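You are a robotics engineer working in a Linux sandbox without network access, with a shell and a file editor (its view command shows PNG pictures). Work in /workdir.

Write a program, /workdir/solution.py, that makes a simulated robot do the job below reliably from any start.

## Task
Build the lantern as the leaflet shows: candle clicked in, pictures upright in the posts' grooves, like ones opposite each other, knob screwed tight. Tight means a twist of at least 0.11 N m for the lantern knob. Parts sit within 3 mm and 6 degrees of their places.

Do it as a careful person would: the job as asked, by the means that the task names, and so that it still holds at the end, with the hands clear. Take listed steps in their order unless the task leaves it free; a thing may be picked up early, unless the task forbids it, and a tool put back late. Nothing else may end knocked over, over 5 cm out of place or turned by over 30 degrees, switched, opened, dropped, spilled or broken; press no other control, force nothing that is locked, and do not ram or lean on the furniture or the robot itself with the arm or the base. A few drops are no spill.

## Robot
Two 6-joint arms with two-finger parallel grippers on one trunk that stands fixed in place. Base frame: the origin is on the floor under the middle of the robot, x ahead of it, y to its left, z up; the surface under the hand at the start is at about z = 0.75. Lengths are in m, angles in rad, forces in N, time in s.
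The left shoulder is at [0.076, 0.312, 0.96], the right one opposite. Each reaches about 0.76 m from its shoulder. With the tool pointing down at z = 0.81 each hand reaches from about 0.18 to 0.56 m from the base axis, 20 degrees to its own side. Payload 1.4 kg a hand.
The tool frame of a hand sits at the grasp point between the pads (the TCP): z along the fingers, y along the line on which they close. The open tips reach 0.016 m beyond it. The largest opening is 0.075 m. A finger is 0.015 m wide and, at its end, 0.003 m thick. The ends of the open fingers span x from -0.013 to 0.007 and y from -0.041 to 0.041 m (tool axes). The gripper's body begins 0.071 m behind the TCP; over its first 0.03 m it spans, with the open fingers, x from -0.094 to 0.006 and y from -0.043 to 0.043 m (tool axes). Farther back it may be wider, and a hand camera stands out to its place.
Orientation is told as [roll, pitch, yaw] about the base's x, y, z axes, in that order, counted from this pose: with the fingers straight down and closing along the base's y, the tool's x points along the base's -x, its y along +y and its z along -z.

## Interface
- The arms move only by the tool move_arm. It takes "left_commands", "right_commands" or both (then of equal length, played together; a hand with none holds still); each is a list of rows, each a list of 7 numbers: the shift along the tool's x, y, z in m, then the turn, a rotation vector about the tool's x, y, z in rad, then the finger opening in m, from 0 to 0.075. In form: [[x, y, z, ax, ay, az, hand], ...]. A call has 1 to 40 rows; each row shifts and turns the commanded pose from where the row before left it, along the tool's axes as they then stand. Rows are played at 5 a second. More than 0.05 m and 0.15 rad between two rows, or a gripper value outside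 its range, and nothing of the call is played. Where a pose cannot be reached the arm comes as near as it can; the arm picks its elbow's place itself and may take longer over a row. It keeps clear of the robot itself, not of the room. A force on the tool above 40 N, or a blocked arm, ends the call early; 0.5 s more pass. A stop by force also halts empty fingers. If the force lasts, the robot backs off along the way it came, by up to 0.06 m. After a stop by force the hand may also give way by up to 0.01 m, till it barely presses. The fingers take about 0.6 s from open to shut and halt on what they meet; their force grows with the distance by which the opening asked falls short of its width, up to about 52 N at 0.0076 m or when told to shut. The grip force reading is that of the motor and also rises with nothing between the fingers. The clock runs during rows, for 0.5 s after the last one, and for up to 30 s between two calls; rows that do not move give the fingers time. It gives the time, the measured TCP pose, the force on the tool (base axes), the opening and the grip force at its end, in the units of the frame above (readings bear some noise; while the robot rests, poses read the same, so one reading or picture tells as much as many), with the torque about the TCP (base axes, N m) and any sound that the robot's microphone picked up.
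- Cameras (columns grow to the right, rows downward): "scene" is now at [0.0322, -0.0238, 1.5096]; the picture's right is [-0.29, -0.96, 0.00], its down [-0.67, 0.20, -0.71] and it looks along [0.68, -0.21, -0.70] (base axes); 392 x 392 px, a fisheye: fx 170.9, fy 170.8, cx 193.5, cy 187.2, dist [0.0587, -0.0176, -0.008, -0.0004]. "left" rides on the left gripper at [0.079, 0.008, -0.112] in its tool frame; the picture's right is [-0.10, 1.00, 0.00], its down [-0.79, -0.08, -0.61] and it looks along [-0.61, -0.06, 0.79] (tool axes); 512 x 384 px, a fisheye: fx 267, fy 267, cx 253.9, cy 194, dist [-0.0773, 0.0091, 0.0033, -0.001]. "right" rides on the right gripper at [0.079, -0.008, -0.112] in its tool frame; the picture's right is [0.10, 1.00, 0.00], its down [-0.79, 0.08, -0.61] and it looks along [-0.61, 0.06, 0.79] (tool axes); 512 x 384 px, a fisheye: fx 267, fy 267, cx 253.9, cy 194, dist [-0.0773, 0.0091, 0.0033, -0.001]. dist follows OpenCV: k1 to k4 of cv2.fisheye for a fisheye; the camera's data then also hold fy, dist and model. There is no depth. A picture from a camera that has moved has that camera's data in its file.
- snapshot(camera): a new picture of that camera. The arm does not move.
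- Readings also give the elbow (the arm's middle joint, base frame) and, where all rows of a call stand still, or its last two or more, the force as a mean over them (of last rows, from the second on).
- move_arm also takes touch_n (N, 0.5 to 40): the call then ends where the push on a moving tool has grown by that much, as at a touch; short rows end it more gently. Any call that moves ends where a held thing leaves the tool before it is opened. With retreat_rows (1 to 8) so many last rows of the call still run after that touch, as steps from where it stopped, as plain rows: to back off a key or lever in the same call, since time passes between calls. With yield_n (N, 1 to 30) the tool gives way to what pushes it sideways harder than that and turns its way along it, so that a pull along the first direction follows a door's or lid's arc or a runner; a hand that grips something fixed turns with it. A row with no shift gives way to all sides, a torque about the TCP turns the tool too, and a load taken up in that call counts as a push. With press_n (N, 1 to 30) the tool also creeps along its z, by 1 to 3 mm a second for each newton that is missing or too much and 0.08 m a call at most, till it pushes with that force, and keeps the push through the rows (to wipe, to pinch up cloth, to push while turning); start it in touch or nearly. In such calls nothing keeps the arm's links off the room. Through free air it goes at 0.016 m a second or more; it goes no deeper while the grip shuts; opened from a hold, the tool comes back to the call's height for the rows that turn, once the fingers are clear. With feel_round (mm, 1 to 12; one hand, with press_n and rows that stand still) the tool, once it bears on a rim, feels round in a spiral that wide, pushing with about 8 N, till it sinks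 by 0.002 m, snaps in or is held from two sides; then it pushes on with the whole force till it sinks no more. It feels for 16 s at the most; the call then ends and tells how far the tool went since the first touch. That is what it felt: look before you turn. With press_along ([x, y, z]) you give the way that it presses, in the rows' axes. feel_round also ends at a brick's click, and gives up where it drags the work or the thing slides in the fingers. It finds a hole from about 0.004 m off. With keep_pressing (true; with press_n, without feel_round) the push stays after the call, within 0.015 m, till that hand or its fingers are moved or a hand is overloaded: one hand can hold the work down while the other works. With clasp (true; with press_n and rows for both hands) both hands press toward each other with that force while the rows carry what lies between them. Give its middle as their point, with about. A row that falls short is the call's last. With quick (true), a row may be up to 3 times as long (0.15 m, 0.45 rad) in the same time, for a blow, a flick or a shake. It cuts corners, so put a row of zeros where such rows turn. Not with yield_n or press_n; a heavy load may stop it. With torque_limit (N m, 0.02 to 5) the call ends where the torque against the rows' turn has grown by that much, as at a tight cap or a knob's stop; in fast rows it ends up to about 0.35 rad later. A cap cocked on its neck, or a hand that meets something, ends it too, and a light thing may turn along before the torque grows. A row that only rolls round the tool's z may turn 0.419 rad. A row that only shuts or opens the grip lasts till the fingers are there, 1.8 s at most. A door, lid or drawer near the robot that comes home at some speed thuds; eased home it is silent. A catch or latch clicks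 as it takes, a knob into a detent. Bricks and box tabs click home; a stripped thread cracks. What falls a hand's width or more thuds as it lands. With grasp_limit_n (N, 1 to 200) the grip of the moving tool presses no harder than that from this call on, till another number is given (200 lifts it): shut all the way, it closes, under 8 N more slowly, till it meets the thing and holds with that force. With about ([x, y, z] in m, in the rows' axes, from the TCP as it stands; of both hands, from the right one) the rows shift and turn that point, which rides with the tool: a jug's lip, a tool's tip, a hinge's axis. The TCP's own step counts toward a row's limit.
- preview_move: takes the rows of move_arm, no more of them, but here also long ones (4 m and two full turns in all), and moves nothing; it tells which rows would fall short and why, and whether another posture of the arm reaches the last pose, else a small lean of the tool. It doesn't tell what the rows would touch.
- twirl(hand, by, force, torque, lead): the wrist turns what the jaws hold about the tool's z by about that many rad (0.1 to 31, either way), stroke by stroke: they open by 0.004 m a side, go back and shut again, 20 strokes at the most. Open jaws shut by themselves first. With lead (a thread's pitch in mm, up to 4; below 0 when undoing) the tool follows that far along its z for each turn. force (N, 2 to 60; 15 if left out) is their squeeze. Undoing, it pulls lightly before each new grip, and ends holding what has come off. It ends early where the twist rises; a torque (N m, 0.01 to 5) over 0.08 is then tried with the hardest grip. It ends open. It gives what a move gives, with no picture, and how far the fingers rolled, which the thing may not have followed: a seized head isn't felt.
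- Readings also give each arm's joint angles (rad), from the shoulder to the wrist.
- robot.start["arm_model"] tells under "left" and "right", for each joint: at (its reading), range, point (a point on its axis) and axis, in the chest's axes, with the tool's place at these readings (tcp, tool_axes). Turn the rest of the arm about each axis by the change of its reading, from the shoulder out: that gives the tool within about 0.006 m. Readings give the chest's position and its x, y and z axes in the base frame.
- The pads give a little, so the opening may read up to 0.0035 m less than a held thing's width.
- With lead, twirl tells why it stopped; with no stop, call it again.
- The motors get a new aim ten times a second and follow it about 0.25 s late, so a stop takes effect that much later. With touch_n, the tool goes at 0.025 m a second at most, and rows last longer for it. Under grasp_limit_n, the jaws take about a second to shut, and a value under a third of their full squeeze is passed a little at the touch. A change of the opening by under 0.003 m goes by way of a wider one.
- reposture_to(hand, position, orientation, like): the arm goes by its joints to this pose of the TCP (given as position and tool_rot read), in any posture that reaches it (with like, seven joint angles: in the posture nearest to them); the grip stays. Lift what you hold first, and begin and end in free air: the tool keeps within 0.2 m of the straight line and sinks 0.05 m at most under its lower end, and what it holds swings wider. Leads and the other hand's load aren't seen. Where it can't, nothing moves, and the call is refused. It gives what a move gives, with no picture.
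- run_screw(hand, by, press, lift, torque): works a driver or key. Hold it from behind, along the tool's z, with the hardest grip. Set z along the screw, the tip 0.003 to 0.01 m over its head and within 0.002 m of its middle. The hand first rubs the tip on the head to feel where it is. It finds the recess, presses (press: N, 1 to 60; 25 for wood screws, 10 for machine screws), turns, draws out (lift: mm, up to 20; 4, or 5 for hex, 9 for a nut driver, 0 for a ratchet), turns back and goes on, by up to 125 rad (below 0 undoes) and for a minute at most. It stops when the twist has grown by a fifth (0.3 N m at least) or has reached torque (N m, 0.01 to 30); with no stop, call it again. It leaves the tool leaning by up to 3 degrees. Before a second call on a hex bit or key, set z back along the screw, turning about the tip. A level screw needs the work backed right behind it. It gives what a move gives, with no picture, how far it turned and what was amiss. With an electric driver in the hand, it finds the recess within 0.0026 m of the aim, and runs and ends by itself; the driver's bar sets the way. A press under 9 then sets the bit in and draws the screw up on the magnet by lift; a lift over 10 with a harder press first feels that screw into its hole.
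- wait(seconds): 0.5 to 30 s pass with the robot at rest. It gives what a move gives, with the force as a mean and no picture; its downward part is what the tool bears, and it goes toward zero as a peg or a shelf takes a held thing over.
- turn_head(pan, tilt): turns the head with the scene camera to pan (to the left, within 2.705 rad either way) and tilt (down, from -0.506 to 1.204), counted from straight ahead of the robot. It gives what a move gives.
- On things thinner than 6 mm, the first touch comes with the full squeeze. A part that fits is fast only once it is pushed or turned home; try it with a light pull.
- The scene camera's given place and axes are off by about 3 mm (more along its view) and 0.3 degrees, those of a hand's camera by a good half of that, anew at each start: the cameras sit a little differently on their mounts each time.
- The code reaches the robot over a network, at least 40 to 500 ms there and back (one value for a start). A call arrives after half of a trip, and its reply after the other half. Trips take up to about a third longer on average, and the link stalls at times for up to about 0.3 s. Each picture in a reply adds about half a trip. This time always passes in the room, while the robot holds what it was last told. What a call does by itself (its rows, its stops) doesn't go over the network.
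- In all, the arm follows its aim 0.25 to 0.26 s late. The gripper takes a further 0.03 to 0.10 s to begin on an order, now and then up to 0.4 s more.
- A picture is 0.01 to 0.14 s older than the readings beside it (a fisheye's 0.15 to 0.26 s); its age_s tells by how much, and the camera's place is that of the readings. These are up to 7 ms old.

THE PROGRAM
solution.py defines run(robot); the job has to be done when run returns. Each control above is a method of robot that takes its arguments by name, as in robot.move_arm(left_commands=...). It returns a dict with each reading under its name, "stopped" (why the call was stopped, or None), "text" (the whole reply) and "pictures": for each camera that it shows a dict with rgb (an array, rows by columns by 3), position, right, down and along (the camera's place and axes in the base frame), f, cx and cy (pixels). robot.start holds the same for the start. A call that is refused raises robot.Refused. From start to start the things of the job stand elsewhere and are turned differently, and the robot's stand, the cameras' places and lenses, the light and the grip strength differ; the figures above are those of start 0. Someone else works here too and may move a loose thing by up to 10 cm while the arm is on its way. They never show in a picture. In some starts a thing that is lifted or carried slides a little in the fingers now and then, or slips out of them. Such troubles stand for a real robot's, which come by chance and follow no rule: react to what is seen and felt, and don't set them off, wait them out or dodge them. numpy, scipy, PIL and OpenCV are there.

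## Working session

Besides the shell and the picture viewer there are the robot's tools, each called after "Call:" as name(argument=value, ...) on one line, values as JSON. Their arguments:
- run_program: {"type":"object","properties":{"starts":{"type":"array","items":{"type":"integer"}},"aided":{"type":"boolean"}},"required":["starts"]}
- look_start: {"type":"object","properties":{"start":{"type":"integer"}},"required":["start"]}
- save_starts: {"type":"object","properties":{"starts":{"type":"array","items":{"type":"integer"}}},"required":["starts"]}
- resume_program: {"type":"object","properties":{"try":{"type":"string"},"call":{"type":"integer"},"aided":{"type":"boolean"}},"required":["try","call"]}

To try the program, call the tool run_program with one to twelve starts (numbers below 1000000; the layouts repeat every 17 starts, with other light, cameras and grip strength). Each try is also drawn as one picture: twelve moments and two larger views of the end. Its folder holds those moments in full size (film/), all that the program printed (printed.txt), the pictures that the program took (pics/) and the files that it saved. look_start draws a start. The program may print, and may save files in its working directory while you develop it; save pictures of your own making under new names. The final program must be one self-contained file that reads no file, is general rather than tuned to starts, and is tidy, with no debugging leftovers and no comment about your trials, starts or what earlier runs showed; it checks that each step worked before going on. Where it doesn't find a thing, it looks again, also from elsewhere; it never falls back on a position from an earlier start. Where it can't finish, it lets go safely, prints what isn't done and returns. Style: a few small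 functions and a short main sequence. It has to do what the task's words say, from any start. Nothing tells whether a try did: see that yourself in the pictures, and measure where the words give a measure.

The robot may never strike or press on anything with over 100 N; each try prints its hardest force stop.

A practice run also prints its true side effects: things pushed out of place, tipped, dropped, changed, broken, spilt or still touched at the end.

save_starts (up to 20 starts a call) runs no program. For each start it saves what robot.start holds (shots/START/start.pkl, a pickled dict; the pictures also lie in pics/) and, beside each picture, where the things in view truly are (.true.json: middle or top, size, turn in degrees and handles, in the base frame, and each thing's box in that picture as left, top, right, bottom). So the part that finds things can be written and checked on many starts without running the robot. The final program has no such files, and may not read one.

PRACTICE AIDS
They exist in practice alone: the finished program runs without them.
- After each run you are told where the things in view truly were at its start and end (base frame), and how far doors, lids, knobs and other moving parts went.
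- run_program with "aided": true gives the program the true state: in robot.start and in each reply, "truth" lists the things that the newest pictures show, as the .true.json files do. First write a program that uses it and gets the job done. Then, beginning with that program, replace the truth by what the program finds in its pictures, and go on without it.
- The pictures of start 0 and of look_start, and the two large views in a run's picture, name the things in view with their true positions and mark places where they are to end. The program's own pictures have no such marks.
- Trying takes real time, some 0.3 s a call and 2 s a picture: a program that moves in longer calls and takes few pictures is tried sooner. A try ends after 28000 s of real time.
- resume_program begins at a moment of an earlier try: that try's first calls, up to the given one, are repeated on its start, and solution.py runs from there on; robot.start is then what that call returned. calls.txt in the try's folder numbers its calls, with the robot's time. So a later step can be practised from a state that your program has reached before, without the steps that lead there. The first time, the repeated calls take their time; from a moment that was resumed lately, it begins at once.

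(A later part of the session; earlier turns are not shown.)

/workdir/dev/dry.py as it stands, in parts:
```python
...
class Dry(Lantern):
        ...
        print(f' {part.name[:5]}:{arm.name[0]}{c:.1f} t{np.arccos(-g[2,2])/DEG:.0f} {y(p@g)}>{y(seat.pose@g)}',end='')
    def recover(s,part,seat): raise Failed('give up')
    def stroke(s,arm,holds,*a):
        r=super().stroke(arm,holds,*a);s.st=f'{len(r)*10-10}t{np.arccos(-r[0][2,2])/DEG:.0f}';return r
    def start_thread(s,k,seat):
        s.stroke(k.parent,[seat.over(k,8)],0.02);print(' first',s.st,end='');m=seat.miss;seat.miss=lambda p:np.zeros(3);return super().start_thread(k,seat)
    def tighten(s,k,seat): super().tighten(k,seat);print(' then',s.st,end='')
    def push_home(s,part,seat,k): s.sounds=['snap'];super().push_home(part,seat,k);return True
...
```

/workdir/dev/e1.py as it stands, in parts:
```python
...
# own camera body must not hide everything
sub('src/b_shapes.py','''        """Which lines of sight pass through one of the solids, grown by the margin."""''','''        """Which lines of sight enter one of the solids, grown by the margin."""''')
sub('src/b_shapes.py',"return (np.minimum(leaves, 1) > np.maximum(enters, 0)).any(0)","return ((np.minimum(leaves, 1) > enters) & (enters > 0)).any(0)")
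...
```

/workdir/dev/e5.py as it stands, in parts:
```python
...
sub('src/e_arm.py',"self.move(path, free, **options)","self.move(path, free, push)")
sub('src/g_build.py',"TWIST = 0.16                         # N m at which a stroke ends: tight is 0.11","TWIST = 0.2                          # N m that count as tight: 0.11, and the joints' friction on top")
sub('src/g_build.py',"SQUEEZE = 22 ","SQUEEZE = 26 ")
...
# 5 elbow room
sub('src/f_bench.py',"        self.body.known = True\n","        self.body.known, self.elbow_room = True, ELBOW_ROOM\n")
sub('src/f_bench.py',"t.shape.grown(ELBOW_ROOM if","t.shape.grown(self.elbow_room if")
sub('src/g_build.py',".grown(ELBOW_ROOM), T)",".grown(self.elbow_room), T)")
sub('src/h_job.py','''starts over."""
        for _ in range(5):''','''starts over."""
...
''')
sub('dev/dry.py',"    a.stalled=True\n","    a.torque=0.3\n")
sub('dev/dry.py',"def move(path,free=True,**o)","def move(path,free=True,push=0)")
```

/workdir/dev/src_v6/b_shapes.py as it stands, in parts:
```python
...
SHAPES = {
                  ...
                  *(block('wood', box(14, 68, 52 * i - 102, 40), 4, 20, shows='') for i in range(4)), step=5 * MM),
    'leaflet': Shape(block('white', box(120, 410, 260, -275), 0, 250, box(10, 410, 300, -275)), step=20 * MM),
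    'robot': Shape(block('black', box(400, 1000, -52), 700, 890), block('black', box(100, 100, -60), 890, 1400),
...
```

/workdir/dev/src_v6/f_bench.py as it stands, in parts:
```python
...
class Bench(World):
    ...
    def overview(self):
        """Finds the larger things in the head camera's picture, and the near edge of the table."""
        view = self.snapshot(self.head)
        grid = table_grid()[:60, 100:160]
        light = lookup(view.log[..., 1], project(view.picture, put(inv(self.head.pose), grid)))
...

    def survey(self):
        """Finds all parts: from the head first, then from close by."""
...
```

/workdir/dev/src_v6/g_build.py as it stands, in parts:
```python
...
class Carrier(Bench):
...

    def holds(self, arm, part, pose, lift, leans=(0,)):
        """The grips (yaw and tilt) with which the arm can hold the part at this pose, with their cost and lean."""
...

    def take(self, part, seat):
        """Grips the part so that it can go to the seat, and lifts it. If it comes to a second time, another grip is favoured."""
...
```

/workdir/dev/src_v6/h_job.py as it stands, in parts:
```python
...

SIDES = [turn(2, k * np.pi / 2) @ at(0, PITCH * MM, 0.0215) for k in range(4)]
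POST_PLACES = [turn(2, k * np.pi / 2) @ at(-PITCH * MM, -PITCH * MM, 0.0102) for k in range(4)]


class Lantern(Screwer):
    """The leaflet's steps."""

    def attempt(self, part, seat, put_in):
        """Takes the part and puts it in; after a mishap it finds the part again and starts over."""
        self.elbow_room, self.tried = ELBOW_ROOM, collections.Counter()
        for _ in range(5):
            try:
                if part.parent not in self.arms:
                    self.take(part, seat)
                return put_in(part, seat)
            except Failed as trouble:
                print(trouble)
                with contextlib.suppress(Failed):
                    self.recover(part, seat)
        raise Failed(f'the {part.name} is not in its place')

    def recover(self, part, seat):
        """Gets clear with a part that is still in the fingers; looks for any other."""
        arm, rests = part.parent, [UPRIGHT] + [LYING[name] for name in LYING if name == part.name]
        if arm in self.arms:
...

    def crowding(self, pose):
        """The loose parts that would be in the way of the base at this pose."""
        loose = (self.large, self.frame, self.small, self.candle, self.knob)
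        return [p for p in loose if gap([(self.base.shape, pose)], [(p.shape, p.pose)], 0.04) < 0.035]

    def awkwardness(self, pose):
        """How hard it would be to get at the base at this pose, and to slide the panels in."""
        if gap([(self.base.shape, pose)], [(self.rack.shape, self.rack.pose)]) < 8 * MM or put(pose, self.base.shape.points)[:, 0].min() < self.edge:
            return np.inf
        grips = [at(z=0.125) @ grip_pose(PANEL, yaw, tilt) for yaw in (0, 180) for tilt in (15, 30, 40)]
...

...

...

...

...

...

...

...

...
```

View /workdir/dev/a.png

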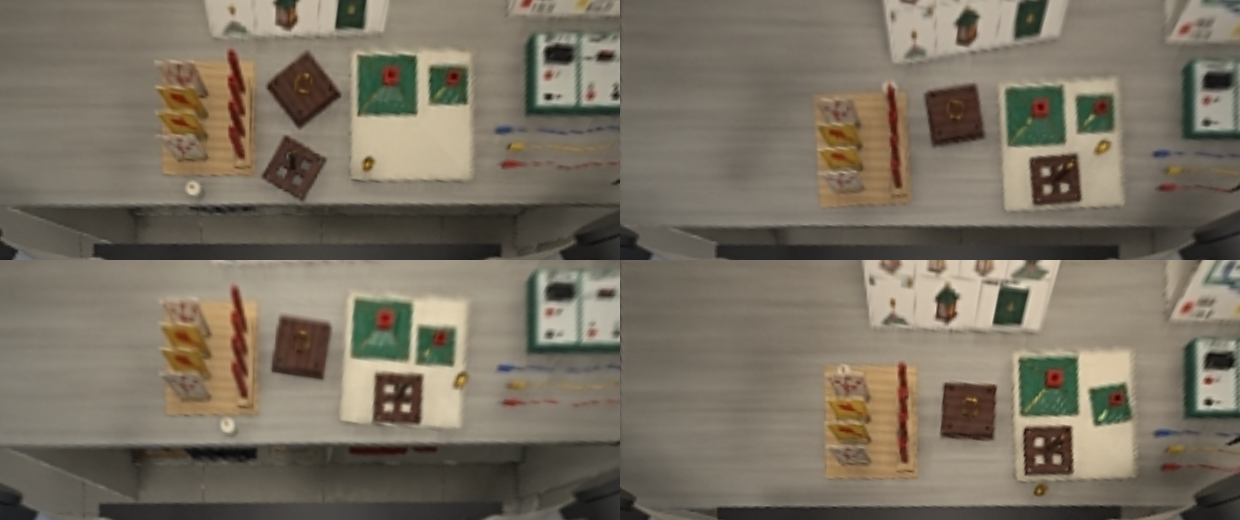

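```bash
cd /workdir; cat > /tmp/e3.py <<'EOF'
import sys
sys.path.insert(0,'dev')
from ed import *
g='src/g_build.py';h='src/h_job.py';f='src/f_bench.py'
between(g,"    def holds(self, arm, part, pose, lift","    def take(self, part, seat):",'''    def holds(self, arm, part, pose, lift, leans, cramped):
        """The grips (yaw and tilt) with which the arm can hold the part at this pose, with their cost and lean.
        For a cramped place more grips are weighed, even those that may brush a neighbour."""
        kind, found, obstacles = KINDS[part.name], {}, self.obstacles(arm, [self.other(arm), *part.family()])
        hand, any_way = hand_shape(round(kind.width + 22)), kind.step < 90
        yaws = range(0, 360, 5 if cramped and any_way else kind.step)
        tilts = range(-10, 61, 5) if cramped else range(0, 51, 10 if any_way else 5)
        for yaw, tilt, lean in itertools.product(yaws, tilts, leans):
            T = pose @ grip_pose(kind, yaw, tilt, lean)
            if (yaw, tilt) in found and found[yaw, tilt][0] < 3 or leeway(backward(arm.side, T)) < -0.3 or near_trunk(T):
                continue
            cost = max(strain(arm.joints_for(U)) for U in (T, T @ BACK, at(z=lift) @ T)) + abs(lean) / 2 + ((tilt - 25) / 30) ** 2
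            room = gap([(hand, T), (hand, T @ BACK)], obstacles, 12 * MM) / MM if cost < np.inf else -np.inf
            if room > (-3 if cramped else 1.5):
                found[yaw, tilt] = min(found.get((yaw, tilt), (np.inf,)), (cost + 4 / max(room, 1.5) + max(0, 1.5 - room), lean))
        return found

    def plan(self, part, pose, cramped=False):
        """The best way to get the part to the pose: cost, arm, grip (yaw and tilt), its lean, and the part's turn in its seat."""
        kind, options = KINDS[part.name], []
        for arm in self.arms:
            takes = self.holds(arm, part, part.pose, 25 * MM, (0, 3, -3, 6, -6, 9, -9) if kind is PANEL else (0,), cramped)
            puts = takes and self.holds(arm, part, pose, (kind.clear + 12) * MM, (0,), cramped)
            crossing = arm.side * (pose[1, 3] - part.pose[1, 3]) > 0.03 and part is not self.base
            options += [(takes[a][0] + puts[b][0] + 1.5 * crossing + 10 * cramped + self.tried[part, arm, a], arm, a, takes[a][1], b[0] - a[0])
                        for a in takes for b in puts if a[1] == b[1] and (b[0] - a[0]) % kind.alike == 0]
        if not options and not cramped:
            return self.plan(part, pose, cramped=True)
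        return min(options, key=lambda o: o[0], default=(np.inf, None, None, None, None))

''')
sub(f,'''        view = self.snapshot(self.head)
        grid = table_grid()[:60, 100:160]''','''        view = self.table_view = self.snapshot(self.head)
        grid = table_grid()[:60, 100:160]''')
sub(f,'''    def survey(self):''','''    def unevenness(self, points):
        """By how much the colours differ in which the overview shows these points."""
        uv = project(self.table_view.picture, put(inv(self.head.pose), points))
        return np.ptp(lookup(self.table_view.log, uv), axis=0).max()

    def survey(self):''')
sub('src/b_shapes.py',"    'leaflet': Shape(","    'walls': Shape(block('brown', box(132), 0, 8), block('brown', box(120), 8, 121), step=5 * MM),\n    'leaflet': Shape(")
sub(h,'''for k in range(4)]


class Lantern''','''for k in range(4)]
HEIGHTS = {'candle': 0.022, 'top frame': 0.122, 'large roof': 0.133, 'small roof': 0.169, 'knob': 0.199}     # of their seats


class Lantern''')
between(h,"    def attempt(self","    def recover(",'''    def attempt(self, part, seat, put_in):
        """Takes the part and puts it in. After a mishap it finds the part again and starts over; after two, by way of a free spot."""
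        self.elbow_room, self.tried = ELBOW_ROOM, collections.Counter()
        for mishaps in range(6):
            try:
                if mishaps == 2 and part.name in HEIGHTS and seat.holder:
                    self.put_aside(part)
                if part.parent not in self.arms:
                    self.take(part, seat)
                return put_in(part, seat)
            except Failed as trouble:
                print(trouble)
                with contextlib.suppress(Failed):
                    self.recover(part, seat)
        raise Failed(f'the {part.name} is not in its place')

''')
between(h,"    def crowding(self","    def awkwardness(",'''    def crowding(self, pose):
        """The loose parts that would be in the way of the base at this pose."""
        return [p for p in self.things() if p.name in HEIGHTS and gap([(self.base.shape, pose)], [(p.shape, p.pose)], 0.04) < 0.035]

    def shut_in(self):
        """The parts that will be hard to get at once the lantern's walls stand."""
        self.base.shape = SHAPES['walls']
        parts = [p for p in (self.frame, self.large, self.small, self.knob) if norm(p.pose[:2, 3] - self.base.pose[:2, 3]) < 0.3
                 and self.plan(p, self.base.pose @ at(z=HEIGHTS[p.name]))[0] > 7]
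        self.base.shape = SHAPES['base']
        return parts

''')
between(h,"            self.attempt(self.base, Seat(None, best), self.set_down)","    def insert_candle(",'''            self.attempt(self.base, Seat(None, best), self.set_down)
        for part in self.shut_in():
            with contextlib.suppress(Failed):
                self.put_aside(part)

    def free_spots(self, part, arm):
        """The best few spots for the part on this arm's side, clear of the work: bare, roomy and handy. Each comes with its cost."""
        obstacles = [(t.shape, t.pose) for t in self.things() if t.name in SEEN and t is not part]
        outline = part.shape.points * [1, 1, 0] * (1 + 0.015 / part.shape.points[:, 0].max())
        turned, spots = heading(inv(part.local) @ DOWN) * (part.parent is arm), []
        for x, y in itertools.product(np.arange(0.09, 0.36, 0.025), np.arange(0, 0.2, 0.025)):
            place = np.array([self.edge + x, self.rack.pose[1, 3] + (0.26 + y if arm.side > 0 else -0.41 - y), TABLE])
            T = at(*place, (arm.side > 0) * arm.bearing(place) - turned)
            room, reach = gap([(part.shape, T)], obstacles, 0.12), norm(place[:2] - [0.06, 0.3 * arm.side])
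            if room > 0.012:
                spots.append((3 * self.unevenness(put(T, outline)) + 0.04 / room + 40 * (reach - 0.4) ** 2, T))
        return sorted(spots, key=lambda spot: spot[0])[:12:3]

    def put_aside(self, part):
        """Stands a part on a free spot."""
        def effort(T):
            return strain(holder.joints_for(T @ inv(part.local))) if holder else self.plan(part, T)[0]

        holder = part.parent if part.parent in self.arms else None
        spots = [(cost + effort(T), T) for arm in self.arms for cost, T in self.free_spots(part, arm)]
        cost, place = min(spots, key=lambda spot: spot[0], default=(np.inf, None))
        if cost == np.inf:
            raise Failed(f'there is no room for the {part.name}')
        self.attempt(part, Seat(None, place), self.set_down)

''')
sub(h,"Seat(self.base, at(z=0.022))","Seat(self.base, at(z=HEIGHTS['candle']))")
between(h,"    def put_on_top(self):","    def screw_knob(",'''    def on_frame(self, part):
        return Seat(self.frame, at(z=HEIGHTS[part.name] - HEIGHTS['top frame']))

    def put_on_top(self):
        self.attempt(self.frame, Seat(self.base, at(z=HEIGHTS['top frame']), self.posts), self.insert)
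        for part in (self.large, self.small):
            self.attempt(part, self.on_frame(part), self.insert)

''')
sub(h,"seat = Seat(self.frame, at(z=0.077))","seat = self.on_frame(self.knob)")
for d in ('dev/dry.py','dev/drylib.py'):
    sub(d,"    def recover(s,part,seat): raise Failed('give up')\n",'''    def recover(s,part,seat): raise Failed('give up')
    def unevenness(s,P):
        d=np.abs(P[:,:2]-s.rack.pose[:2,3]+[0,0.5])-[0.16,0.15];inside=d.max(1)<-0.008
        return 0.1 if inside.all() or (d.max(1)>0).all() else 0.6
    def set_down(s,part,seat): print(f'>{seat.pose[:2,3].round(2).tolist()}',end='');super().set_down(part,seat)
''')
sub('dev/stress.py',"if put(T,p.shape.points)[:,0].min()>b.edge+0.005 and","if np.hypot(xy[0]-0.06,abs(xy[1])-0.3)<(0.67 if p is b.knob else 0.62) and put(T,p.shape.points)[:,0].min()>b.edge+0.005 and")
EOF
python3 /tmp/e3.py; python3 dev/build.py; (timeout 570 python3 dev/stress.py 0 100 > /tmp/s1.txt 2>&1 & timeout 570 python3 dev/stress.py 100 200 > /tmp/s2.txt 2>&1; wait); cat /tmp/s1.txt /tmp/s2.txt | wc -l;  cat /tmp/s1.txt /tmp/s2.txt | grep -v "^[0-9]* ok" | awk '{print substr($0,1,290) " ... " substr($0,length($0)-150)}'
```

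```text
1640 lines
1078
0 CRASH orkdir/dev/drylib.py", line 19, in plan ... 0 CRASH orkdir/dev/drylib.py", line 19, in plan
    r=super().plan(part,pose);s.last=r;return r ...     r=super().plan(part,pose);s.last=r;return r
  File "/workdir/src/g_build.py", line 91, in plan ...   File "/workdir/src/g_build.py", line 91, in plan
    return self.plan(part, pose, cramped=True) ...     return self.plan(part, pose, cramped=True)
           ~~~~~~~~~^^^^^^^^^^^^^^^^^^^^^^^^^^ ...            ~~~~~~~~~^^^^^^^^^^^^^^^^^^^^^^^^^^
TypeError: Dry.plan() got an unexpected keyword argument 'cramped' ... TypeError: Dry.plan() got an unexpected keyword argument 'cramped'
 [2s] rac[0.49, 0.12] bas[0.39, -0.13] top[0.38, -0.33] lar[0.57, -0.32] sma[0.64, -0.47] kno[0.43, -0.48] can[0.55, 0.07] ##  base:r1.1 t20 8>50>[0.36, -0.08] ... c[0.49, 0.12] bas[0.39, -0.13] top[0.38, -0.33] lar[0.57, -0.32] sma[0.64, -0.47] kno[0.43, -0.48] can[0.55, 0.07] ##  base:r1.1 t20 8>50>[0.36, -0.08]
1 CRASH orkdir/dev/drylib.py", line 19, in plan ... 1 CRASH orkdir/dev/drylib.py", line 19, in plan
    r=super().plan(part,pose);s.last=r;return r ...     r=super().plan(part,pose);s.last=r;return r
  File "/workdir/src/g_build.py", line 91, in plan ...   File "/workdir/src/g_build.py", line 91, in plan
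    return self.plan(part, pose, cramped=True) ...     return self.plan(part, pose, cramped=True)
           ~~~~~~~~~^^^^^^^^^^^^^^^^^^^^^^^^^^ ...            ~~~~~~~~~^^^^^^^^^^^^^^^^^^^^^^^^^^
TypeError: Dry.plan() got an unexpected keyword argument 'cramped' ... TypeError: Dry.plan() got an unexpected keyword argument 'cramped'
 [2s] rac[0.47, 0.23] bas[0.51, -0.03] top[0.38, -0.2] lar[0.55, -0.23] sma[0.55, -0.36] kno[0.4, -0.38] can[0.57, 0.15] ##  base:r1.2 t30 25>75>[0.34, 0.01] ... rac[0.47, 0.23] bas[0.51, -0.03] top[0.38, -0.2] lar[0.55, -0.23] sma[0.55, -0.36] kno[0.4, -0.38] can[0.57, 0.15] ##  base:r1.2 t30 25>75>[0.34, 0.01]
2 CRASH orkdir/dev/drylib.py", line 19, in plan ... 2 CRASH orkdir/dev/drylib.py", line 19, in plan
    r=super().plan(part,pose);s.last=r;return r ...     r=super().plan(part,pose);s.last=r;return r
  File "/workdir/src/g_build.py", line 91, in plan ...   File "/workdir/src/g_build.py", line 91, in plan
    return self.plan(part, pose, cramped=True) ...     return self.plan(part, pose, cramped=True)
           ~~~~~~~~~^^^^^^^^^^^^^^^^^^^^^^^^^^ ...            ~~~~~~~~~^^^^^^^^^^^^^^^^^^^^^^^^^^
TypeError: Dry.plan() got an unexpected keyword argument 'cramped' ... TypeError: Dry.plan() got an unexpected keyword argument 'cramped'
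 [6s] rac[0.43, 0.12] bas[0.39, -0.11] top[0.32, -0.34] lar[0.51, -0.31] sma[0.5, -0.46] kno[0.33, -0.51] can[0.49, -0.05] ##  base:r1.2 t20 5>65>[0.3, -0.09] candl:l1.7 t30 -2>-55/31 ... -0.11] top[0.32, -0.34] lar[0.51, -0.31] sma[0.5, -0.46] kno[0.33, -0.51] can[0.49, -0.05] ##  base:r1.2 t20 5>65>[0.3, -0.09] candl:l1.7 t30 -2>-55/31
3 CRASH orkdir/dev/drylib.py", line 19, in plan ... 3 CRASH orkdir/dev/drylib.py", line 19, in plan
    r=super().plan(part,pose);s.last=r;return r ...     r=super().plan(part,pose);s.last=r;return r
  File "/workdir/src/g_build.py", line 91, in plan ...   File "/workdir/src/g_build.py", line 91, in plan
    return self.plan(part, pose, cramped=True) ...     return self.plan(part, pose, cramped=True)
           ~~~~~~~~~^^^^^^^^^^^^^^^^^^^^^^^^^^ ...            ~~~~~~~~~^^^^^^^^^^^^^^^^^^^^^^^^^^
TypeError: Dry.plan() got an unexpected keyword argument 'cramped' ... TypeError: Dry.plan() got an unexpected keyword argument 'cramped'
 [4s] rac[0.4, 0.11] bas[0.42, -0.11] top[0.35, -0.34] lar[0.51, -0.4] sma[0.46, -0.56] kno[0.28, -0.52] can[0.41, 0.24] ##  base:r1.2 t20 25>70>[0.28, -0.1] candl:l1.4 t30 -65>-65/31 ... 0.11] top[0.35, -0.34] lar[0.51, -0.4] sma[0.46, -0.56] kno[0.28, -0.52] can[0.41, 0.24] ##  base:r1.2 t20 25>70>[0.28, -0.1] candl:l1.4 t30 -65>-65/31
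4 CRASH orkdir/dev/drylib.py", line 19, in plan ... 4 CRASH orkdir/dev/drylib.py", line 19, in plan
    r=super().plan(part,pose);s.last=r;return r ...     r=super().plan(part,pose);s.last=r;return r
  File "/workdir/src/g_build.py", line 91, in plan ...   File "/workdir/src/g_build.py", line 91, in plan
    return self.plan(part, pose, cramped=True) ...     return self.plan(part, pose, cramped=True)
           ~~~~~~~~~^^^^^^^^^^^^^^^^^^^^^^^^^^ ...            ~~~~~~~~~^^^^^^^^^^^^^^^^^^^^^^^^^^
TypeError: Dry.plan() got an unexpected keyword argument 'cramped' ... TypeError: Dry.plan() got an unexpected keyword argument 'cramped'
 [14s] rac[0.54, 0.16] bas[0.64, -0.08] top[0.47, -0.28] lar[0.65, -0.28] sma[0.58, -0.43] kno[0.5, -0.06] can[0.41, 0.17] ##  knob:l2.9 t30 -31>20>[0.45, 0.44] base:r1.9 t40 16>60>[0.41, -0.05] candl:l1.9 t40 7>-45/31 ... -0.28] sma[0.58, -0.43] kno[0.5, -0.06] can[0.41, 0.17] ##  knob:l2.9 t30 -31>20>[0.45, 0.44] base:r1.9 t40 16>60>[0.41, -0.05] candl:l1.9 t40 7>-45/31
5 CRASH orkdir/dev/drylib.py", line 19, in plan ... 5 CRASH orkdir/dev/drylib.py", line 19, in plan
    r=super().plan(part,pose);s.last=r;return r ...     r=super().plan(part,pose);s.last=r;return r
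  File "/workdir/src/g_build.py", line 91, in plan ...   File "/workdir/src/g_build.py", line 91, in plan
    return self.plan(part, pose, cramped=True) ...     return self.plan(part, pose, cramped=True)
           ~~~~~~~~~^^^^^^^^^^^^^^^^^^^^^^^^^^ ...            ~~~~~~~~~^^^^^^^^^^^^^^^^^^^^^^^^^^
TypeError: Dry.plan() got an unexpected keyword argument 'cramped' ... TypeError: Dry.plan() got an unexpected keyword argument 'cramped'
 [2s] rac[0.52, 0.21] bas[0.54, -0.02] top[0.46, -0.24] lar[0.6, -0.24] sma[0.62, -0.37] kno[0.39, -0.43] can[0.62, 0.13] ##  base:r1.3 t30 46>15>[0.39, -0.02] ... c[0.52, 0.21] bas[0.54, -0.02] top[0.46, -0.24] lar[0.6, -0.24] sma[0.62, -0.37] kno[0.39, -0.43] can[0.62, 0.13] ##  base:r1.3 t30 46>15>[0.39, -0.02]
6 CRASH orkdir/dev/drylib.py", line 19, in plan ... 6 CRASH orkdir/dev/drylib.py", line 19, in plan
    r=super().plan(part,pose);s.last=r;return r ...     r=super().plan(part,pose);s.last=r;return r
  File "/workdir/src/g_build.py", line 91, in plan ...   File "/workdir/src/g_build.py", line 91, in plan
    return self.plan(part, pose, cramped=True) ...     return self.plan(part, pose, cramped=True)
           ~~~~~~~~~^^^^^^^^^^^^^^^^^^^^^^^^^^ ...            ~~~~~~~~~^^^^^^^^^^^^^^^^^^^^^^^^^^
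TypeError: Dry.plan() got an unexpected keyword argument 'cramped' ... TypeError: Dry.plan() got an unexpected keyword argument 'cramped'
 [3s] rac[0.48, 0.13] bas[0.37, -0.09] top[0.45, -0.29] lar[0.55, -0.13] sma[0.56, -0.47] kno[0.34, -0.25] can[0.6, 0.06] ##  base:r1.1 t20 48>35>[0.35, -0.07] ... c[0.48, 0.13] bas[0.37, -0.09] top[0.45, -0.29] lar[0.55, -0.13] sma[0.56, -0.47] kno[0.34, -0.25] can[0.6, 0.06] ##  base:r1.1 t20 48>35>[0.35, -0.07]
7 CRASH orkdir/dev/drylib.py", line 19, in plan ... 7 CRASH orkdir/dev/drylib.py", line 19, in plan
    r=super().plan(part,pose);s.last=r;return r ...     r=super().plan(part,pose);s.last=r;return r
  File "/workdir/src/g_build.py", line 91, in plan ...   File "/workdir/src/g_build.py", line 91, in plan
    return self.plan(part, pose, cramped=True) ...     return self.plan(part, pose, cramped=True)
           ~~~~~~~~~^^^^^^^^^^^^^^^^^^^^^^^^^^ ...            ~~~~~~~~~^^^^^^^^^^^^^^^^^^^^^^^^^^
TypeError: Dry.plan() got an unexpected keyword argument 'cramped' ... TypeError: Dry.plan() got an unexpected keyword argument 'cramped'
 [4s] rac[0.49, 0.22] bas[0.51, -0.0] top[0.37, -0.22] lar[0.57, -0.22] sma[0.58, -0.36] kno[0.43, -0.35] can[0.31, 0.18] ##  base:r1.3 t30 20>60>[0.36, -0.0] candl:l1.4 t20 -38>-45/31 ... 0.0] top[0.37, -0.22] lar[0.57, -0.22] sma[0.58, -0.36] kno[0.43, -0.35] can[0.31, 0.18] ##  base:r1.3 t30 20>60>[0.36, -0.0] candl:l1.4 t20 -38>-45/31
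9 CRASH orkdir/dev/drylib.py", line 19, in plan ... 9 CRASH orkdir/dev/drylib.py", line 19, in plan
    r=super().plan(part,pose);s.last=r;return r ...     r=super().plan(part,pose);s.last=r;return r
  File "/workdir/src/g_build.py", line 91, in plan ...   File "/workdir/src/g_build.py", line 91, in plan
    return self.plan(part, pose, cramped=True) ...     return self.plan(part, pose, cramped=True)
           ~~~~~~~~~^^^^^^^^^^^^^^^^^^^^^^^^^^ ...            ~~~~~~~~~^^^^^^^^^^^^^^^^^^^^^^^^^^
TypeError: Dry.plan() got an unexpected keyword argument 'cramped' ... TypeError: Dry.plan() got an unexpected keyword argument 'cramped'
 [4s] rac[0.53, 0.12] bas[0.62, -0.12] top[0.45, -0.31] lar[0.61, -0.32] sma[0.59, -0.53] kno[0.38, -0.47] can[0.35, 0.07] ##  base:r1.8 t30 11>60>[0.4, -0.08] candl:l1.4 t30 -46>-60/31 ... .12] top[0.45, -0.31] lar[0.61, -0.32] sma[0.59, -0.53] kno[0.38, -0.47] can[0.35, 0.07] ##  base:r1.8 t30 11>60>[0.4, -0.08] candl:l1.4 t30 -46>-60/31
10 CRASH orkdir/dev/drylib.py", line 19, in plan ... 10 CRASH orkdir/dev/drylib.py", line 19, in plan
    r=super().plan(part,pose);s.last=r;return r ...     r=super().plan(part,pose);s.last=r;return r
  File "/workdir/src/g_build.py", line 91, in plan ...   File "/workdir/src/g_build.py", line 91, in plan
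    return self.plan(part, pose, cramped=True) ...     return self.plan(part, pose, cramped=True)
           ~~~~~~~~~^^^^^^^^^^^^^^^^^^^^^^^^^^ ...            ~~~~~~~~~^^^^^^^^^^^^^^^^^^^^^^^^^^
TypeError: Dry.plan() got an unexpected keyword argument 'cramped' ... TypeError: Dry.plan() got an unexpected keyword argument 'cramped'
 [4s] rac[0.54, 0.11] bas[0.45, -0.12] top[0.53, -0.41] lar[0.6, -0.25] sma[0.6, -0.54] kno[0.43, -0.48] can[0.6, -0.12] ##  base:r1.1 t30 17>45>[0.41, -0.09] candl:r1.5 t30 29>30/28 ...  -0.12] top[0.53, -0.41] lar[0.6, -0.25] sma[0.6, -0.54] kno[0.43, -0.48] can[0.6, -0.12] ##  base:r1.1 t30 17>45>[0.41, -0.09] candl:r1.5 t30 29>30/28
11 CRASH orkdir/dev/drylib.py", line 19, in plan ... 11 CRASH orkdir/dev/drylib.py", line 19, in plan
    r=super().plan(part,pose);s.last=r;return r ...     r=super().plan(part,pose);s.last=r;return r
  File "/workdir/src/g_build.py", line 91, in plan ...   File "/workdir/src/g_build.py", line 91, in plan
    return self.plan(part, pose, cramped=True) ...     return self.plan(part, pose, cramped=True)
           ~~~~~~~~~^^^^^^^^^^^^^^^^^^^^^^^^^^ ...            ~~~~~~~~~^^^^^^^^^^^^^^^^^^^^^^^^^^
TypeError: Dry.plan() got an unexpected keyword argument 'cramped' ... TypeError: Dry.plan() got an unexpected keyword argument 'cramped'
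 [6s] rac[0.41, 0.15] bas[0.32, -0.07] top[0.32, -0.37] lar[0.48, -0.29] sma[0.45, -0.43] kno[0.3, -0.48] can[0.51, 0.08] ##  base:l1.2 t20 -40>-70>[0.3, -0.06] candl:l2.8 t10 7>-55/34 ... 0.07] top[0.32, -0.37] lar[0.48, -0.29] sma[0.45, -0.43] kno[0.3, -0.48] can[0.51, 0.08] ##  base:l1.2 t20 -40>-70>[0.3, -0.06] candl:l2.8 t10 7>-55/34
13 CRASH orkdir/dev/drylib.py", line 19, in plan ... 13 CRASH orkdir/dev/drylib.py", line 19, in plan
    r=super().plan(part,pose);s.last=r;return r ...     r=super().plan(part,pose);s.last=r;return r
  File "/workdir/src/g_build.py", line 91, in plan ...   File "/workdir/src/g_build.py", line 91, in plan
    return self.plan(part, pose, cramped=True) ...     return self.plan(part, pose, cramped=True)
           ~~~~~~~~~^^^^^^^^^^^^^^^^^^^^^^^^^^ ...            ~~~~~~~~~^^^^^^^^^^^^^^^^^^^^^^^^^^
TypeError: Dry.plan() got an unexpected keyword argument 'cramped' ... TypeError: Dry.plan() got an unexpected keyword argument 'cramped'
 [2s] rac[0.53, 0.22] bas[0.43, -0.03] top[0.5, -0.22] lar[0.6, -0.04] sma[0.59, -0.38] kno[0.52, -0.37] can[0.34, 0.24] ##  base:r1.1 t30 35>30>[0.4, -0.01] ... rac[0.53, 0.22] bas[0.43, -0.03] top[0.5, -0.22] lar[0.6, -0.04] sma[0.59, -0.38] kno[0.52, -0.37] can[0.34, 0.24] ##  base:r1.1 t30 35>30>[0.4, -0.01]
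14 CRASH orkdir/dev/drylib.py", line 19, in plan ... 14 CRASH orkdir/dev/drylib.py", line 19, in plan
    r=super().plan(part,pose);s.last=r;return r ...     r=super().plan(part,pose);s.last=r;return r
  File "/workdir/src/g_build.py", line 91, in plan ...   File "/workdir/src/g_build.py", line 91, in plan
    return self.plan(part, pose, cramped=True) ...     return self.plan(part, pose, cramped=True)
           ~~~~~~~~~^^^^^^^^^^^^^^^^^^^^^^^^^^ ...            ~~~~~~~~~^^^^^^^^^^^^^^^^^^^^^^^^^^
TypeError: Dry.plan() got an unexpected keyword argument 'cramped' ... TypeError: Dry.plan() got an unexpected keyword argument 'cramped'
 [6s] rac[0.52, 0.13] bas[0.48, -0.1] top[0.41, -0.33] lar[0.59, -0.29] sma[0.59, -0.47] kno[0.44, -0.21] can[0.39, 0.22] ##  base:r1.1 t30 7>60>[0.39, -0.06] candl:l1.4 t30 -19>-60/31 ... 0.1] top[0.41, -0.33] lar[0.59, -0.29] sma[0.59, -0.47] kno[0.44, -0.21] can[0.39, 0.22] ##  base:r1.1 t30 7>60>[0.39, -0.06] candl:l1.4 t30 -19>-60/31
15 CRASH orkdir/dev/drylib.py", line 19, in plan ... 15 CRASH orkdir/dev/drylib.py", line 19, in plan
    r=super().plan(part,pose);s.last=r;return r ...     r=super().plan(part,pose);s.last=r;return r
  File "/workdir/src/g_build.py", line 91, in plan ...   File "/workdir/src/g_build.py", line 91, in plan
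    return self.plan(part, pose, cramped=True) ...     return self.plan(part, pose, cramped=True)
           ~~~~~~~~~^^^^^^^^^^^^^^^^^^^^^^^^^^ ...            ~~~~~~~~~^^^^^^^^^^^^^^^^^^^^^^^^^^
TypeError: Dry.plan() got an unexpected keyword argument 'cramped' ... TypeError: Dry.plan() got an unexpected keyword argument 'cramped'
 [5s] rac[0.5, 0.21] bas[0.46, 0.01] top[0.45, -0.23] lar[0.59, -0.19] sma[0.57, -0.43] kno[0.45, -0.43] can[0.6, 0.27] ##  base:l1.1 t30 -27>-30>[0.37, -0.02] candl:l3.4 t20 -7>-45/31 ... 01] top[0.45, -0.23] lar[0.59, -0.19] sma[0.57, -0.43] kno[0.45, -0.43] can[0.6, 0.27] ##  base:l1.1 t30 -27>-30>[0.37, -0.02] candl:l3.4 t20 -7>-45/31
16 CRASH orkdir/dev/drylib.py", line 19, in plan ... 16 CRASH orkdir/dev/drylib.py", line 19, in plan
    r=super().plan(part,pose);s.last=r;return r ...     r=super().plan(part,pose);s.last=r;return r
  File "/workdir/src/g_build.py", line 91, in plan ...   File "/workdir/src/g_build.py", line 91, in plan
    return self.plan(part, pose, cramped=True) ...     return self.plan(part, pose, cramped=True)
           ~~~~~~~~~^^^^^^^^^^^^^^^^^^^^^^^^^^ ...            ~~~~~~~~~^^^^^^^^^^^^^^^^^^^^^^^^^^
TypeError: Dry.plan() got an unexpected keyword argument 'cramped' ... TypeError: Dry.plan() got an unexpected keyword argument 'cramped'
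 [5s] rac[0.48, 0.14] bas[0.37, -0.08] top[0.45, -0.31] lar[0.54, -0.12] sma[0.56, -0.43] kno[0.44, -0.4] can[0.32, 0.07] ##  base:r1.1 t20 51>20>[0.35, -0.07] candl:l2.3 t40 -47>-40/31 ... .08] top[0.45, -0.31] lar[0.54, -0.12] sma[0.56, -0.43] kno[0.44, -0.4] can[0.32, 0.07] ##  base:r1.1 t20 51>20>[0.35, -0.07] candl:l2.3 t40 -47>-40/31
17 CRASH orkdir/dev/drylib.py", line 19, in plan ... 17 CRASH orkdir/dev/drylib.py", line 19, in plan
    r=super().plan(part,pose);s.last=r;return r ...     r=super().plan(part,pose);s.last=r;return r
  File "/workdir/src/g_build.py", line 91, in plan ...   File "/workdir/src/g_build.py", line 91, in plan
    return self.plan(part, pose, cramped=True) ...     return self.plan(part, pose, cramped=True)
< truncated lines 112-968 >
...6, -0.38] sma[0.53, -0.53] kno[0.29, -0.18] can[0.57, 0.05] ##  knob:l2.7 t30 -66>16>[0.45, 0.41] base:r1.2 t30 16>35>[0.34, -0.09]
178 CRASH orkdir/dev/drylib.py", line 19, in plan ... 178 CRASH orkdir/dev/drylib.py", line 19, in plan
    r=super().plan(part,pose);s.last=r;return r ...     r=super().plan(part,pose);s.last=r;return r
  File "/workdir/src/g_build.py", line 91, in plan ...   File "/workdir/src/g_build.py", line 91, in plan
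    return self.plan(part, pose, cramped=True) ...     return self.plan(part, pose, cramped=True)
           ~~~~~~~~~^^^^^^^^^^^^^^^^^^^^^^^^^^ ...            ~~~~~~~~~^^^^^^^^^^^^^^^^^^^^^^^^^^
TypeError: Dry.plan() got an unexpected keyword argument 'cramped' ... TypeError: Dry.plan() got an unexpected keyword argument 'cramped'
 [4s] rac[0.51, 0.08] bas[0.43, -0.15] top[0.42, -0.36] lar[0.59, -0.36] sma[0.59, -0.51] kno[0.41, -0.55] can[0.38, 0.09] ##  base:r1.1 t20 20>30>[0.38, -0.12] candl:l1.5 t30 14>-60/31 ... .15] top[0.42, -0.36] lar[0.59, -0.36] sma[0.59, -0.51] kno[0.41, -0.55] can[0.38, 0.09] ##  base:r1.1 t20 20>30>[0.38, -0.12] candl:l1.5 t30 14>-60/31
179 CRASH orkdir/dev/drylib.py", line 19, in plan ... 179 CRASH orkdir/dev/drylib.py", line 19, in plan
    r=super().plan(part,pose);s.last=r;return r ...     r=super().plan(part,pose);s.last=r;return r
  File "/workdir/src/g_build.py", line 91, in plan ...   File "/workdir/src/g_build.py", line 91, in plan
    return self.plan(part, pose, cramped=True) ...     return self.plan(part, pose, cramped=True)
           ~~~~~~~~~^^^^^^^^^^^^^^^^^^^^^^^^^^ ...            ~~~~~~~~~^^^^^^^^^^^^^^^^^^^^^^^^^^
TypeError: Dry.plan() got an unexpected keyword argument 'cramped' ... TypeError: Dry.plan() got an unexpected keyword argument 'cramped'
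 [5s] rac[0.54, 0.23] bas[0.48, -0.0] top[0.52, -0.19] lar[0.65, -0.27] sma[0.53, -0.39] kno[0.41, -0.16] can[0.54, 0.36] ##  base:l1.2 t30 -22>-60>[0.41, 0.0] candl:l1.7 t30 -62>-30/28 ... .0] top[0.52, -0.19] lar[0.65, -0.27] sma[0.53, -0.39] kno[0.41, -0.16] can[0.54, 0.36] ##  base:l1.2 t30 -22>-60>[0.41, 0.0] candl:l1.7 t30 -62>-30/28
180 CRASH orkdir/dev/drylib.py", line 19, in plan ... 180 CRASH orkdir/dev/drylib.py", line 19, in plan
    r=super().plan(part,pose);s.last=r;return r ...     r=super().plan(part,pose);s.last=r;return r
  File "/workdir/src/g_build.py", line 91, in plan ...   File "/workdir/src/g_build.py", line 91, in plan
    return self.plan(part, pose, cramped=True) ...     return self.plan(part, pose, cramped=True)
           ~~~~~~~~~^^^^^^^^^^^^^^^^^^^^^^^^^^ ...            ~~~~~~~~~^^^^^^^^^^^^^^^^^^^^^^^^^^
TypeError: Dry.plan() got an unexpected keyword argument 'cramped' ... TypeError: Dry.plan() got an unexpected keyword argument 'cramped'
 [5s] rac[0.48, 0.18] bas[0.37, -0.04] top[0.4, -0.25] lar[0.56, -0.26] sma[0.51, -0.42] kno[0.38, -0.45] can[0.64, 0.12] ##  base:l1.1 t30 -60>-45>[0.35, -0.01] candl:l3.5 t50 -67>-45/31 ... 4] top[0.4, -0.25] lar[0.56, -0.26] sma[0.51, -0.42] kno[0.38, -0.45] can[0.64, 0.12] ##  base:l1.1 t30 -60>-45>[0.35, -0.01] candl:l3.5 t50 -67>-45/31
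181 CRASH orkdir/dev/drylib.py", line 19, in plan ... 181 CRASH orkdir/dev/drylib.py", line 19, in plan
    r=super().plan(part,pose);s.last=r;return r ...     r=super().plan(part,pose);s.last=r;return r
  File "/workdir/src/g_build.py", line 91, in plan ...   File "/workdir/src/g_build.py", line 91, in plan
    return self.plan(part, pose, cramped=True) ...     return self.plan(part, pose, cramped=True)
           ~~~~~~~~~^^^^^^^^^^^^^^^^^^^^^^^^^^ ...            ~~~~~~~~~^^^^^^^^^^^^^^^^^^^^^^^^^^
TypeError: Dry.plan() got an unexpected keyword argument 'cramped' ... TypeError: Dry.plan() got an unexpected keyword argument 'cramped'
 [5s] rac[0.52, 0.17] bas[0.56, -0.05] top[0.44, -0.27] lar[0.6, -0.27] sma[0.59, -0.41] kno[0.47, -0.52] can[0.34, 0.12] ##  base:r1.3 t30 26>60>[0.39, -0.02] candl:l1.3 t20 -31>-45/31 ... .05] top[0.44, -0.27] lar[0.6, -0.27] sma[0.59, -0.41] kno[0.47, -0.52] can[0.34, 0.12] ##  base:r1.3 t30 26>60>[0.39, -0.02] candl:l1.3 t20 -31>-45/31
182 CRASH orkdir/dev/drylib.py", line 19, in plan ... 182 CRASH orkdir/dev/drylib.py", line 19, in plan
    r=super().plan(part,pose);s.last=r;return r ...     r=super().plan(part,pose);s.last=r;return r
  File "/workdir/src/g_build.py", line 91, in plan ...   File "/workdir/src/g_build.py", line 91, in plan
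    return self.plan(part, pose, cramped=True) ...     return self.plan(part, pose, cramped=True)
           ~~~~~~~~~^^^^^^^^^^^^^^^^^^^^^^^^^^ ...            ~~~~~~~~~^^^^^^^^^^^^^^^^^^^^^^^^^^
TypeError: Dry.plan() got an unexpected keyword argument 'cramped' ... TypeError: Dry.plan() got an unexpected keyword argument 'cramped'
 [5s] rac[0.42, 0.12] bas[0.41, -0.07] top[0.33, -0.31] lar[0.5, -0.32] sma[0.48, -0.46] kno[0.34, -0.48] can[0.28, 0.14] ##  base:r1.2 t20 57>50>[0.29, -0.09] candl:l4.0 t0 -155>35/31 ... 0.07] top[0.33, -0.31] lar[0.5, -0.32] sma[0.48, -0.46] kno[0.34, -0.48] can[0.28, 0.14] ##  base:r1.2 t20 57>50>[0.29, -0.09] candl:l4.0 t0 -155>35/31
183 CRASH orkdir/dev/drylib.py", line 19, in plan ... 183 CRASH orkdir/dev/drylib.py", line 19, in plan
    r=super().plan(part,pose);s.last=r;return r ...     r=super().plan(part,pose);s.last=r;return r
  File "/workdir/src/g_build.py", line 91, in plan ...   File "/workdir/src/g_build.py", line 91, in plan
    return self.plan(part, pose, cramped=True) ...     return self.plan(part, pose, cramped=True)
           ~~~~~~~~~^^^^^^^^^^^^^^^^^^^^^^^^^^ ...            ~~~~~~~~~^^^^^^^^^^^^^^^^^^^^^^^^^^
TypeError: Dry.plan() got an unexpected keyword argument 'cramped' ... TypeError: Dry.plan() got an unexpected keyword argument 'cramped'
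 [4s] rac[0.54, 0.22] bas[0.5, -0.01] top[0.43, -0.23] lar[0.61, -0.2] sma[0.62, -0.38] kno[0.44, -0.41] can[0.46, 0.35] ##  base:r1.2 t30 21>60>[0.41, -0.0] candl:l1.4 t30 -12>-30/28 ... 0.01] top[0.43, -0.23] lar[0.61, -0.2] sma[0.62, -0.38] kno[0.44, -0.41] can[0.46, 0.35] ##  base:r1.2 t30 21>60>[0.41, -0.0] candl:l1.4 t30 -12>-30/28
184 CRASH orkdir/dev/drylib.py", line 19, in plan ... 184 CRASH orkdir/dev/drylib.py", line 19, in plan
    r=super().plan(part,pose);s.last=r;return r ...     r=super().plan(part,pose);s.last=r;return r
  File "/workdir/src/g_build.py", line 91, in plan ...   File "/workdir/src/g_build.py", line 91, in plan
    return self.plan(part, pose, cramped=True) ...     return self.plan(part, pose, cramped=True)
           ~~~~~~~~~^^^^^^^^^^^^^^^^^^^^^^^^^^ ...            ~~~~~~~~~^^^^^^^^^^^^^^^^^^^^^^^^^^
TypeError: Dry.plan() got an unexpected keyword argument 'cramped' ... TypeError: Dry.plan() got an unexpected keyword argument 'cramped'
 [6s] rac[0.39, 0.17] bas[0.45, -0.13] top[0.28, -0.28] lar[0.47, -0.28] sma[0.48, -0.42] kno[0.59, -0.4] can[0.51, 0.06] ##  base:r1.2 t20 4>80>[0.28, -0.04] candl:l1.7 t20 -49>-55/34 ... 0.13] top[0.28, -0.28] lar[0.47, -0.28] sma[0.48, -0.42] kno[0.59, -0.4] can[0.51, 0.06] ##  base:r1.2 t20 4>80>[0.28, -0.04] candl:l1.7 t20 -49>-55/34
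185 CRASH orkdir/dev/drylib.py", line 19, in plan ... 185 CRASH orkdir/dev/drylib.py", line 19, in plan
    r=super().plan(part,pose);s.last=r;return r ...     r=super().plan(part,pose);s.last=r;return r
  File "/workdir/src/g_build.py", line 91, in plan ...   File "/workdir/src/g_build.py", line 91, in plan
    return self.plan(part, pose, cramped=True) ...     return self.plan(part, pose, cramped=True)
           ~~~~~~~~~^^^^^^^^^^^^^^^^^^^^^^^^^^ ...            ~~~~~~~~~^^^^^^^^^^^^^^^^^^^^^^^^^^
TypeError: Dry.plan() got an unexpected keyword argument 'cramped' ... TypeError: Dry.plan() got an unexpected keyword argument 'cramped'
 [15s] rac[0.43, 0.16] bas[0.52, -0.08] top[0.33, -0.26] lar[0.51, -0.29] sma[0.52, -0.49] kno[0.28, -0.43] can[0.32, -0.13] ##  candl:l2.6 t30 -63>33>[0.41, 0.52] base:r1.2 t30 13>80>[0.3, -0.03] candl:l1.3 t20 33>-55/34 ... 29] sma[0.52, -0.49] kno[0.28, -0.43] can[0.32, -0.13] ##  candl:l2.6 t30 -63>33>[0.41, 0.52] base:r1.2 t30 13>80>[0.3, -0.03] candl:l1.3 t20 33>-55/34
186 CRASH orkdir/dev/drylib.py", line 19, in plan ... 186 CRASH orkdir/dev/drylib.py", line 19, in plan
    r=super().plan(part,pose);s.last=r;return r ...     r=super().plan(part,pose);s.last=r;return r
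  File "/workdir/src/g_build.py", line 91, in plan ...   File "/workdir/src/g_build.py", line 91, in plan
    return self.plan(part, pose, cramped=True) ...     return self.plan(part, pose, cramped=True)
           ~~~~~~~~~^^^^^^^^^^^^^^^^^^^^^^^^^^ ...            ~~~~~~~~~^^^^^^^^^^^^^^^^^^^^^^^^^^
TypeError: Dry.plan() got an unexpected keyword argument 'cramped' ... TypeError: Dry.plan() got an unexpected keyword argument 'cramped'
 [5s] rac[0.48, 0.18] bas[0.42, -0.08] top[0.37, -0.28] lar[0.56, -0.25] sma[0.54, -0.41] kno[0.42, -0.42] can[0.46, 0.33] ##  base:r1.1 t20 39>30>[0.35, -0.03] candl:l1.3 t20 4>-45/31 ... 0.08] top[0.37, -0.28] lar[0.56, -0.25] sma[0.54, -0.41] kno[0.42, -0.42] can[0.46, 0.33] ##  base:r1.1 t20 39>30>[0.35, -0.03] candl:l1.3 t20 4>-45/31
187 CRASH orkdir/dev/drylib.py", line 19, in plan ... 187 CRASH orkdir/dev/drylib.py", line 19, in plan
    r=super().plan(part,pose);s.last=r;return r ...     r=super().plan(part,pose);s.last=r;return r
  File "/workdir/src/g_build.py", line 91, in plan ...   File "/workdir/src/g_build.py", line 91, in plan
    return self.plan(part, pose, cramped=True) ...     return self.plan(part, pose, cramped=True)
           ~~~~~~~~~^^^^^^^^^^^^^^^^^^^^^^^^^^ ...            ~~~~~~~~~^^^^^^^^^^^^^^^^^^^^^^^^^^
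TypeError: Dry.plan() got an unexpected keyword argument 'cramped' ... TypeError: Dry.plan() got an unexpected keyword argument 'cramped'
 [5s] rac[0.43, 0.13] bas[0.38, -0.13] top[0.35, -0.3] lar[0.51, -0.3] sma[0.46, -0.44] kno[0.28, -0.46] can[0.25, 0.08] ##  base:r1.2 t20 3>65>[0.3, -0.08] candl:l1.4 t20 -84>-55/34 ...  -0.13] top[0.35, -0.3] lar[0.51, -0.3] sma[0.46, -0.44] kno[0.28, -0.46] can[0.25, 0.08] ##  base:r1.2 t20 3>65>[0.3, -0.08] candl:l1.4 t20 -84>-55/34
188 CRASH orkdir/dev/drylib.py", line 19, in plan ... 188 CRASH orkdir/dev/drylib.py", line 19, in plan
    r=super().plan(part,pose);s.last=r;return r ...     r=super().plan(part,pose);s.last=r;return r
  File "/workdir/src/g_build.py", line 91, in plan ...   File "/workdir/src/g_build.py", line 91, in plan
    return self.plan(part, pose, cramped=True) ...     return self.plan(part, pose, cramped=True)
           ~~~~~~~~~^^^^^^^^^^^^^^^^^^^^^^^^^^ ...            ~~~~~~~~~^^^^^^^^^^^^^^^^^^^^^^^^^^
TypeError: Dry.plan() got an unexpected keyword argument 'cramped' ... TypeError: Dry.plan() got an unexpected keyword argument 'cramped'
 [5s] rac[0.41, 0.19] bas[0.45, -0.03] top[0.32, -0.25] lar[0.47, -0.25] sma[0.48, -0.4] kno[0.34, -0.4] can[0.51, 0.08] ##  base:r1.2 t30 65>65>[0.28, -0.02] candl:l2.3 t10 -45>-55/34 ... 0.03] top[0.32, -0.25] lar[0.47, -0.25] sma[0.48, -0.4] kno[0.34, -0.4] can[0.51, 0.08] ##  base:r1.2 t30 65>65>[0.28, -0.02] candl:l2.3 t10 -45>-55/34
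189 CRASH orkdir/dev/drylib.py", line 19, in plan ... 189 CRASH orkdir/dev/drylib.py", line 19, in plan
    r=super().plan(part,pose);s.last=r;return r ...     r=super().plan(part,pose);s.last=r;return r
  File "/workdir/src/g_build.py", line 91, in plan ...   File "/workdir/src/g_build.py", line 91, in plan
    return self.plan(part, pose, cramped=True) ...     return self.plan(part, pose, cramped=True)
           ~~~~~~~~~^^^^^^^^^^^^^^^^^^^^^^^^^^ ...            ~~~~~~~~~^^^^^^^^^^^^^^^^^^^^^^^^^^
TypeError: Dry.plan() got an unexpected keyword argument 'cramped' ... TypeError: Dry.plan() got an unexpected keyword argument 'cramped'
 [7s] rac[0.47, 0.09] bas[0.44, -0.15] top[0.39, -0.39] lar[0.58, -0.33] sma[0.58, -0.47] kno[0.38, -0.25] can[0.48, 0.22] ##  base:r1.1 t20 39>20>[0.34, -0.12] candl:l1.4 t30 -62>-55/34 ... 15] top[0.39, -0.39] lar[0.58, -0.33] sma[0.58, -0.47] kno[0.38, -0.25] can[0.48, 0.22] ##  base:r1.1 t20 39>20>[0.34, -0.12] candl:l1.4 t30 -62>-55/34
190 CRASH orkdir/dev/drylib.py", line 19, in plan ... 190 CRASH orkdir/dev/drylib.py", line 19, in plan
    r=super().plan(part,pose);s.last=r;return r ...     r=super().plan(part,pose);s.last=r;return r
  File "/workdir/src/g_build.py", line 91, in plan ...   File "/workdir/src/g_build.py", line 91, in plan
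    return self.plan(part, pose, cramped=True) ...     return self.plan(part, pose, cramped=True)
           ~~~~~~~~~^^^^^^^^^^^^^^^^^^^^^^^^^^ ...            ~~~~~~~~~^^^^^^^^^^^^^^^^^^^^^^^^^^
TypeError: Dry.plan() got an unexpected keyword argument 'cramped' ... TypeError: Dry.plan() got an unexpected keyword argument 'cramped'
 [6s] rac[0.48, 0.08] bas[0.38, -0.16] top[0.44, -0.32] lar[0.58, -0.34] sma[0.52, -0.51] kno[0.3, -0.33] can[0.34, 0.1] ##  base:r1.1 t20 14>45>[0.35, -0.11] candl:l4.4 t50 41>-60/28 ... -0.16] top[0.44, -0.32] lar[0.58, -0.34] sma[0.52, -0.51] kno[0.3, -0.33] can[0.34, 0.1] ##  base:r1.1 t20 14>45>[0.35, -0.11] candl:l4.4 t50 41>-60/28
191 CRASH orkdir/dev/drylib.py", line 19, in plan ... 191 CRASH orkdir/dev/drylib.py", line 19, in plan
    r=super().plan(part,pose);s.last=r;return r ...     r=super().plan(part,pose);s.last=r;return r
  File "/workdir/src/g_build.py", line 91, in plan ...   File "/workdir/src/g_build.py", line 91, in plan
    return self.plan(part, pose, cramped=True) ...     return self.plan(part, pose, cramped=True)
           ~~~~~~~~~^^^^^^^^^^^^^^^^^^^^^^^^^^ ...            ~~~~~~~~~^^^^^^^^^^^^^^^^^^^^^^^^^^
TypeError: Dry.plan() got an unexpected keyword argument 'cramped' ... TypeError: Dry.plan() got an unexpected keyword argument 'cramped'
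 [4s] rac[0.55, 0.2] bas[0.57, -0.02] top[0.44, -0.25] lar[0.63, -0.26] sma[0.65, -0.39] kno[0.48, -0.4] can[0.38, 0.13] ##  base:r1.5 t30 22>60>[0.42, -0.02] candl:l1.3 t30 -5>-30/28 ... 0.02] top[0.44, -0.25] lar[0.63, -0.26] sma[0.65, -0.39] kno[0.48, -0.4] can[0.38, 0.13] ##  base:r1.5 t30 22>60>[0.42, -0.02] candl:l1.3 t30 -5>-30/28
192 CRASH orkdir/dev/drylib.py", line 19, in plan ... 192 CRASH orkdir/dev/drylib.py", line 19, in plan
    r=super().plan(part,pose);s.last=r;return r ...     r=super().plan(part,pose);s.last=r;return r
  File "/workdir/src/g_build.py", line 91, in plan ...   File "/workdir/src/g_build.py", line 91, in plan
    return self.plan(part, pose, cramped=True) ...     return self.plan(part, pose, cramped=True)
           ~~~~~~~~~^^^^^^^^^^^^^^^^^^^^^^^^^^ ...            ~~~~~~~~~^^^^^^^^^^^^^^^^^^^^^^^^^^
TypeError: Dry.plan() got an unexpected keyword argument 'cramped' ... TypeError: Dry.plan() got an unexpected keyword argument 'cramped'
 [4s] rac[0.5, 0.17] bas[0.56, -0.06] top[0.42, -0.31] lar[0.56, -0.28] sma[0.57, -0.42] kno[0.49, -0.42] can[0.34, 0.25] ##  base:r1.3 t30 21>60>[0.37, -0.02] candl:l1.5 t30 -29>-30/31 ... 06] top[0.42, -0.31] lar[0.56, -0.28] sma[0.57, -0.42] kno[0.49, -0.42] can[0.34, 0.25] ##  base:r1.3 t30 21>60>[0.37, -0.02] candl:l1.5 t30 -29>-30/31
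```

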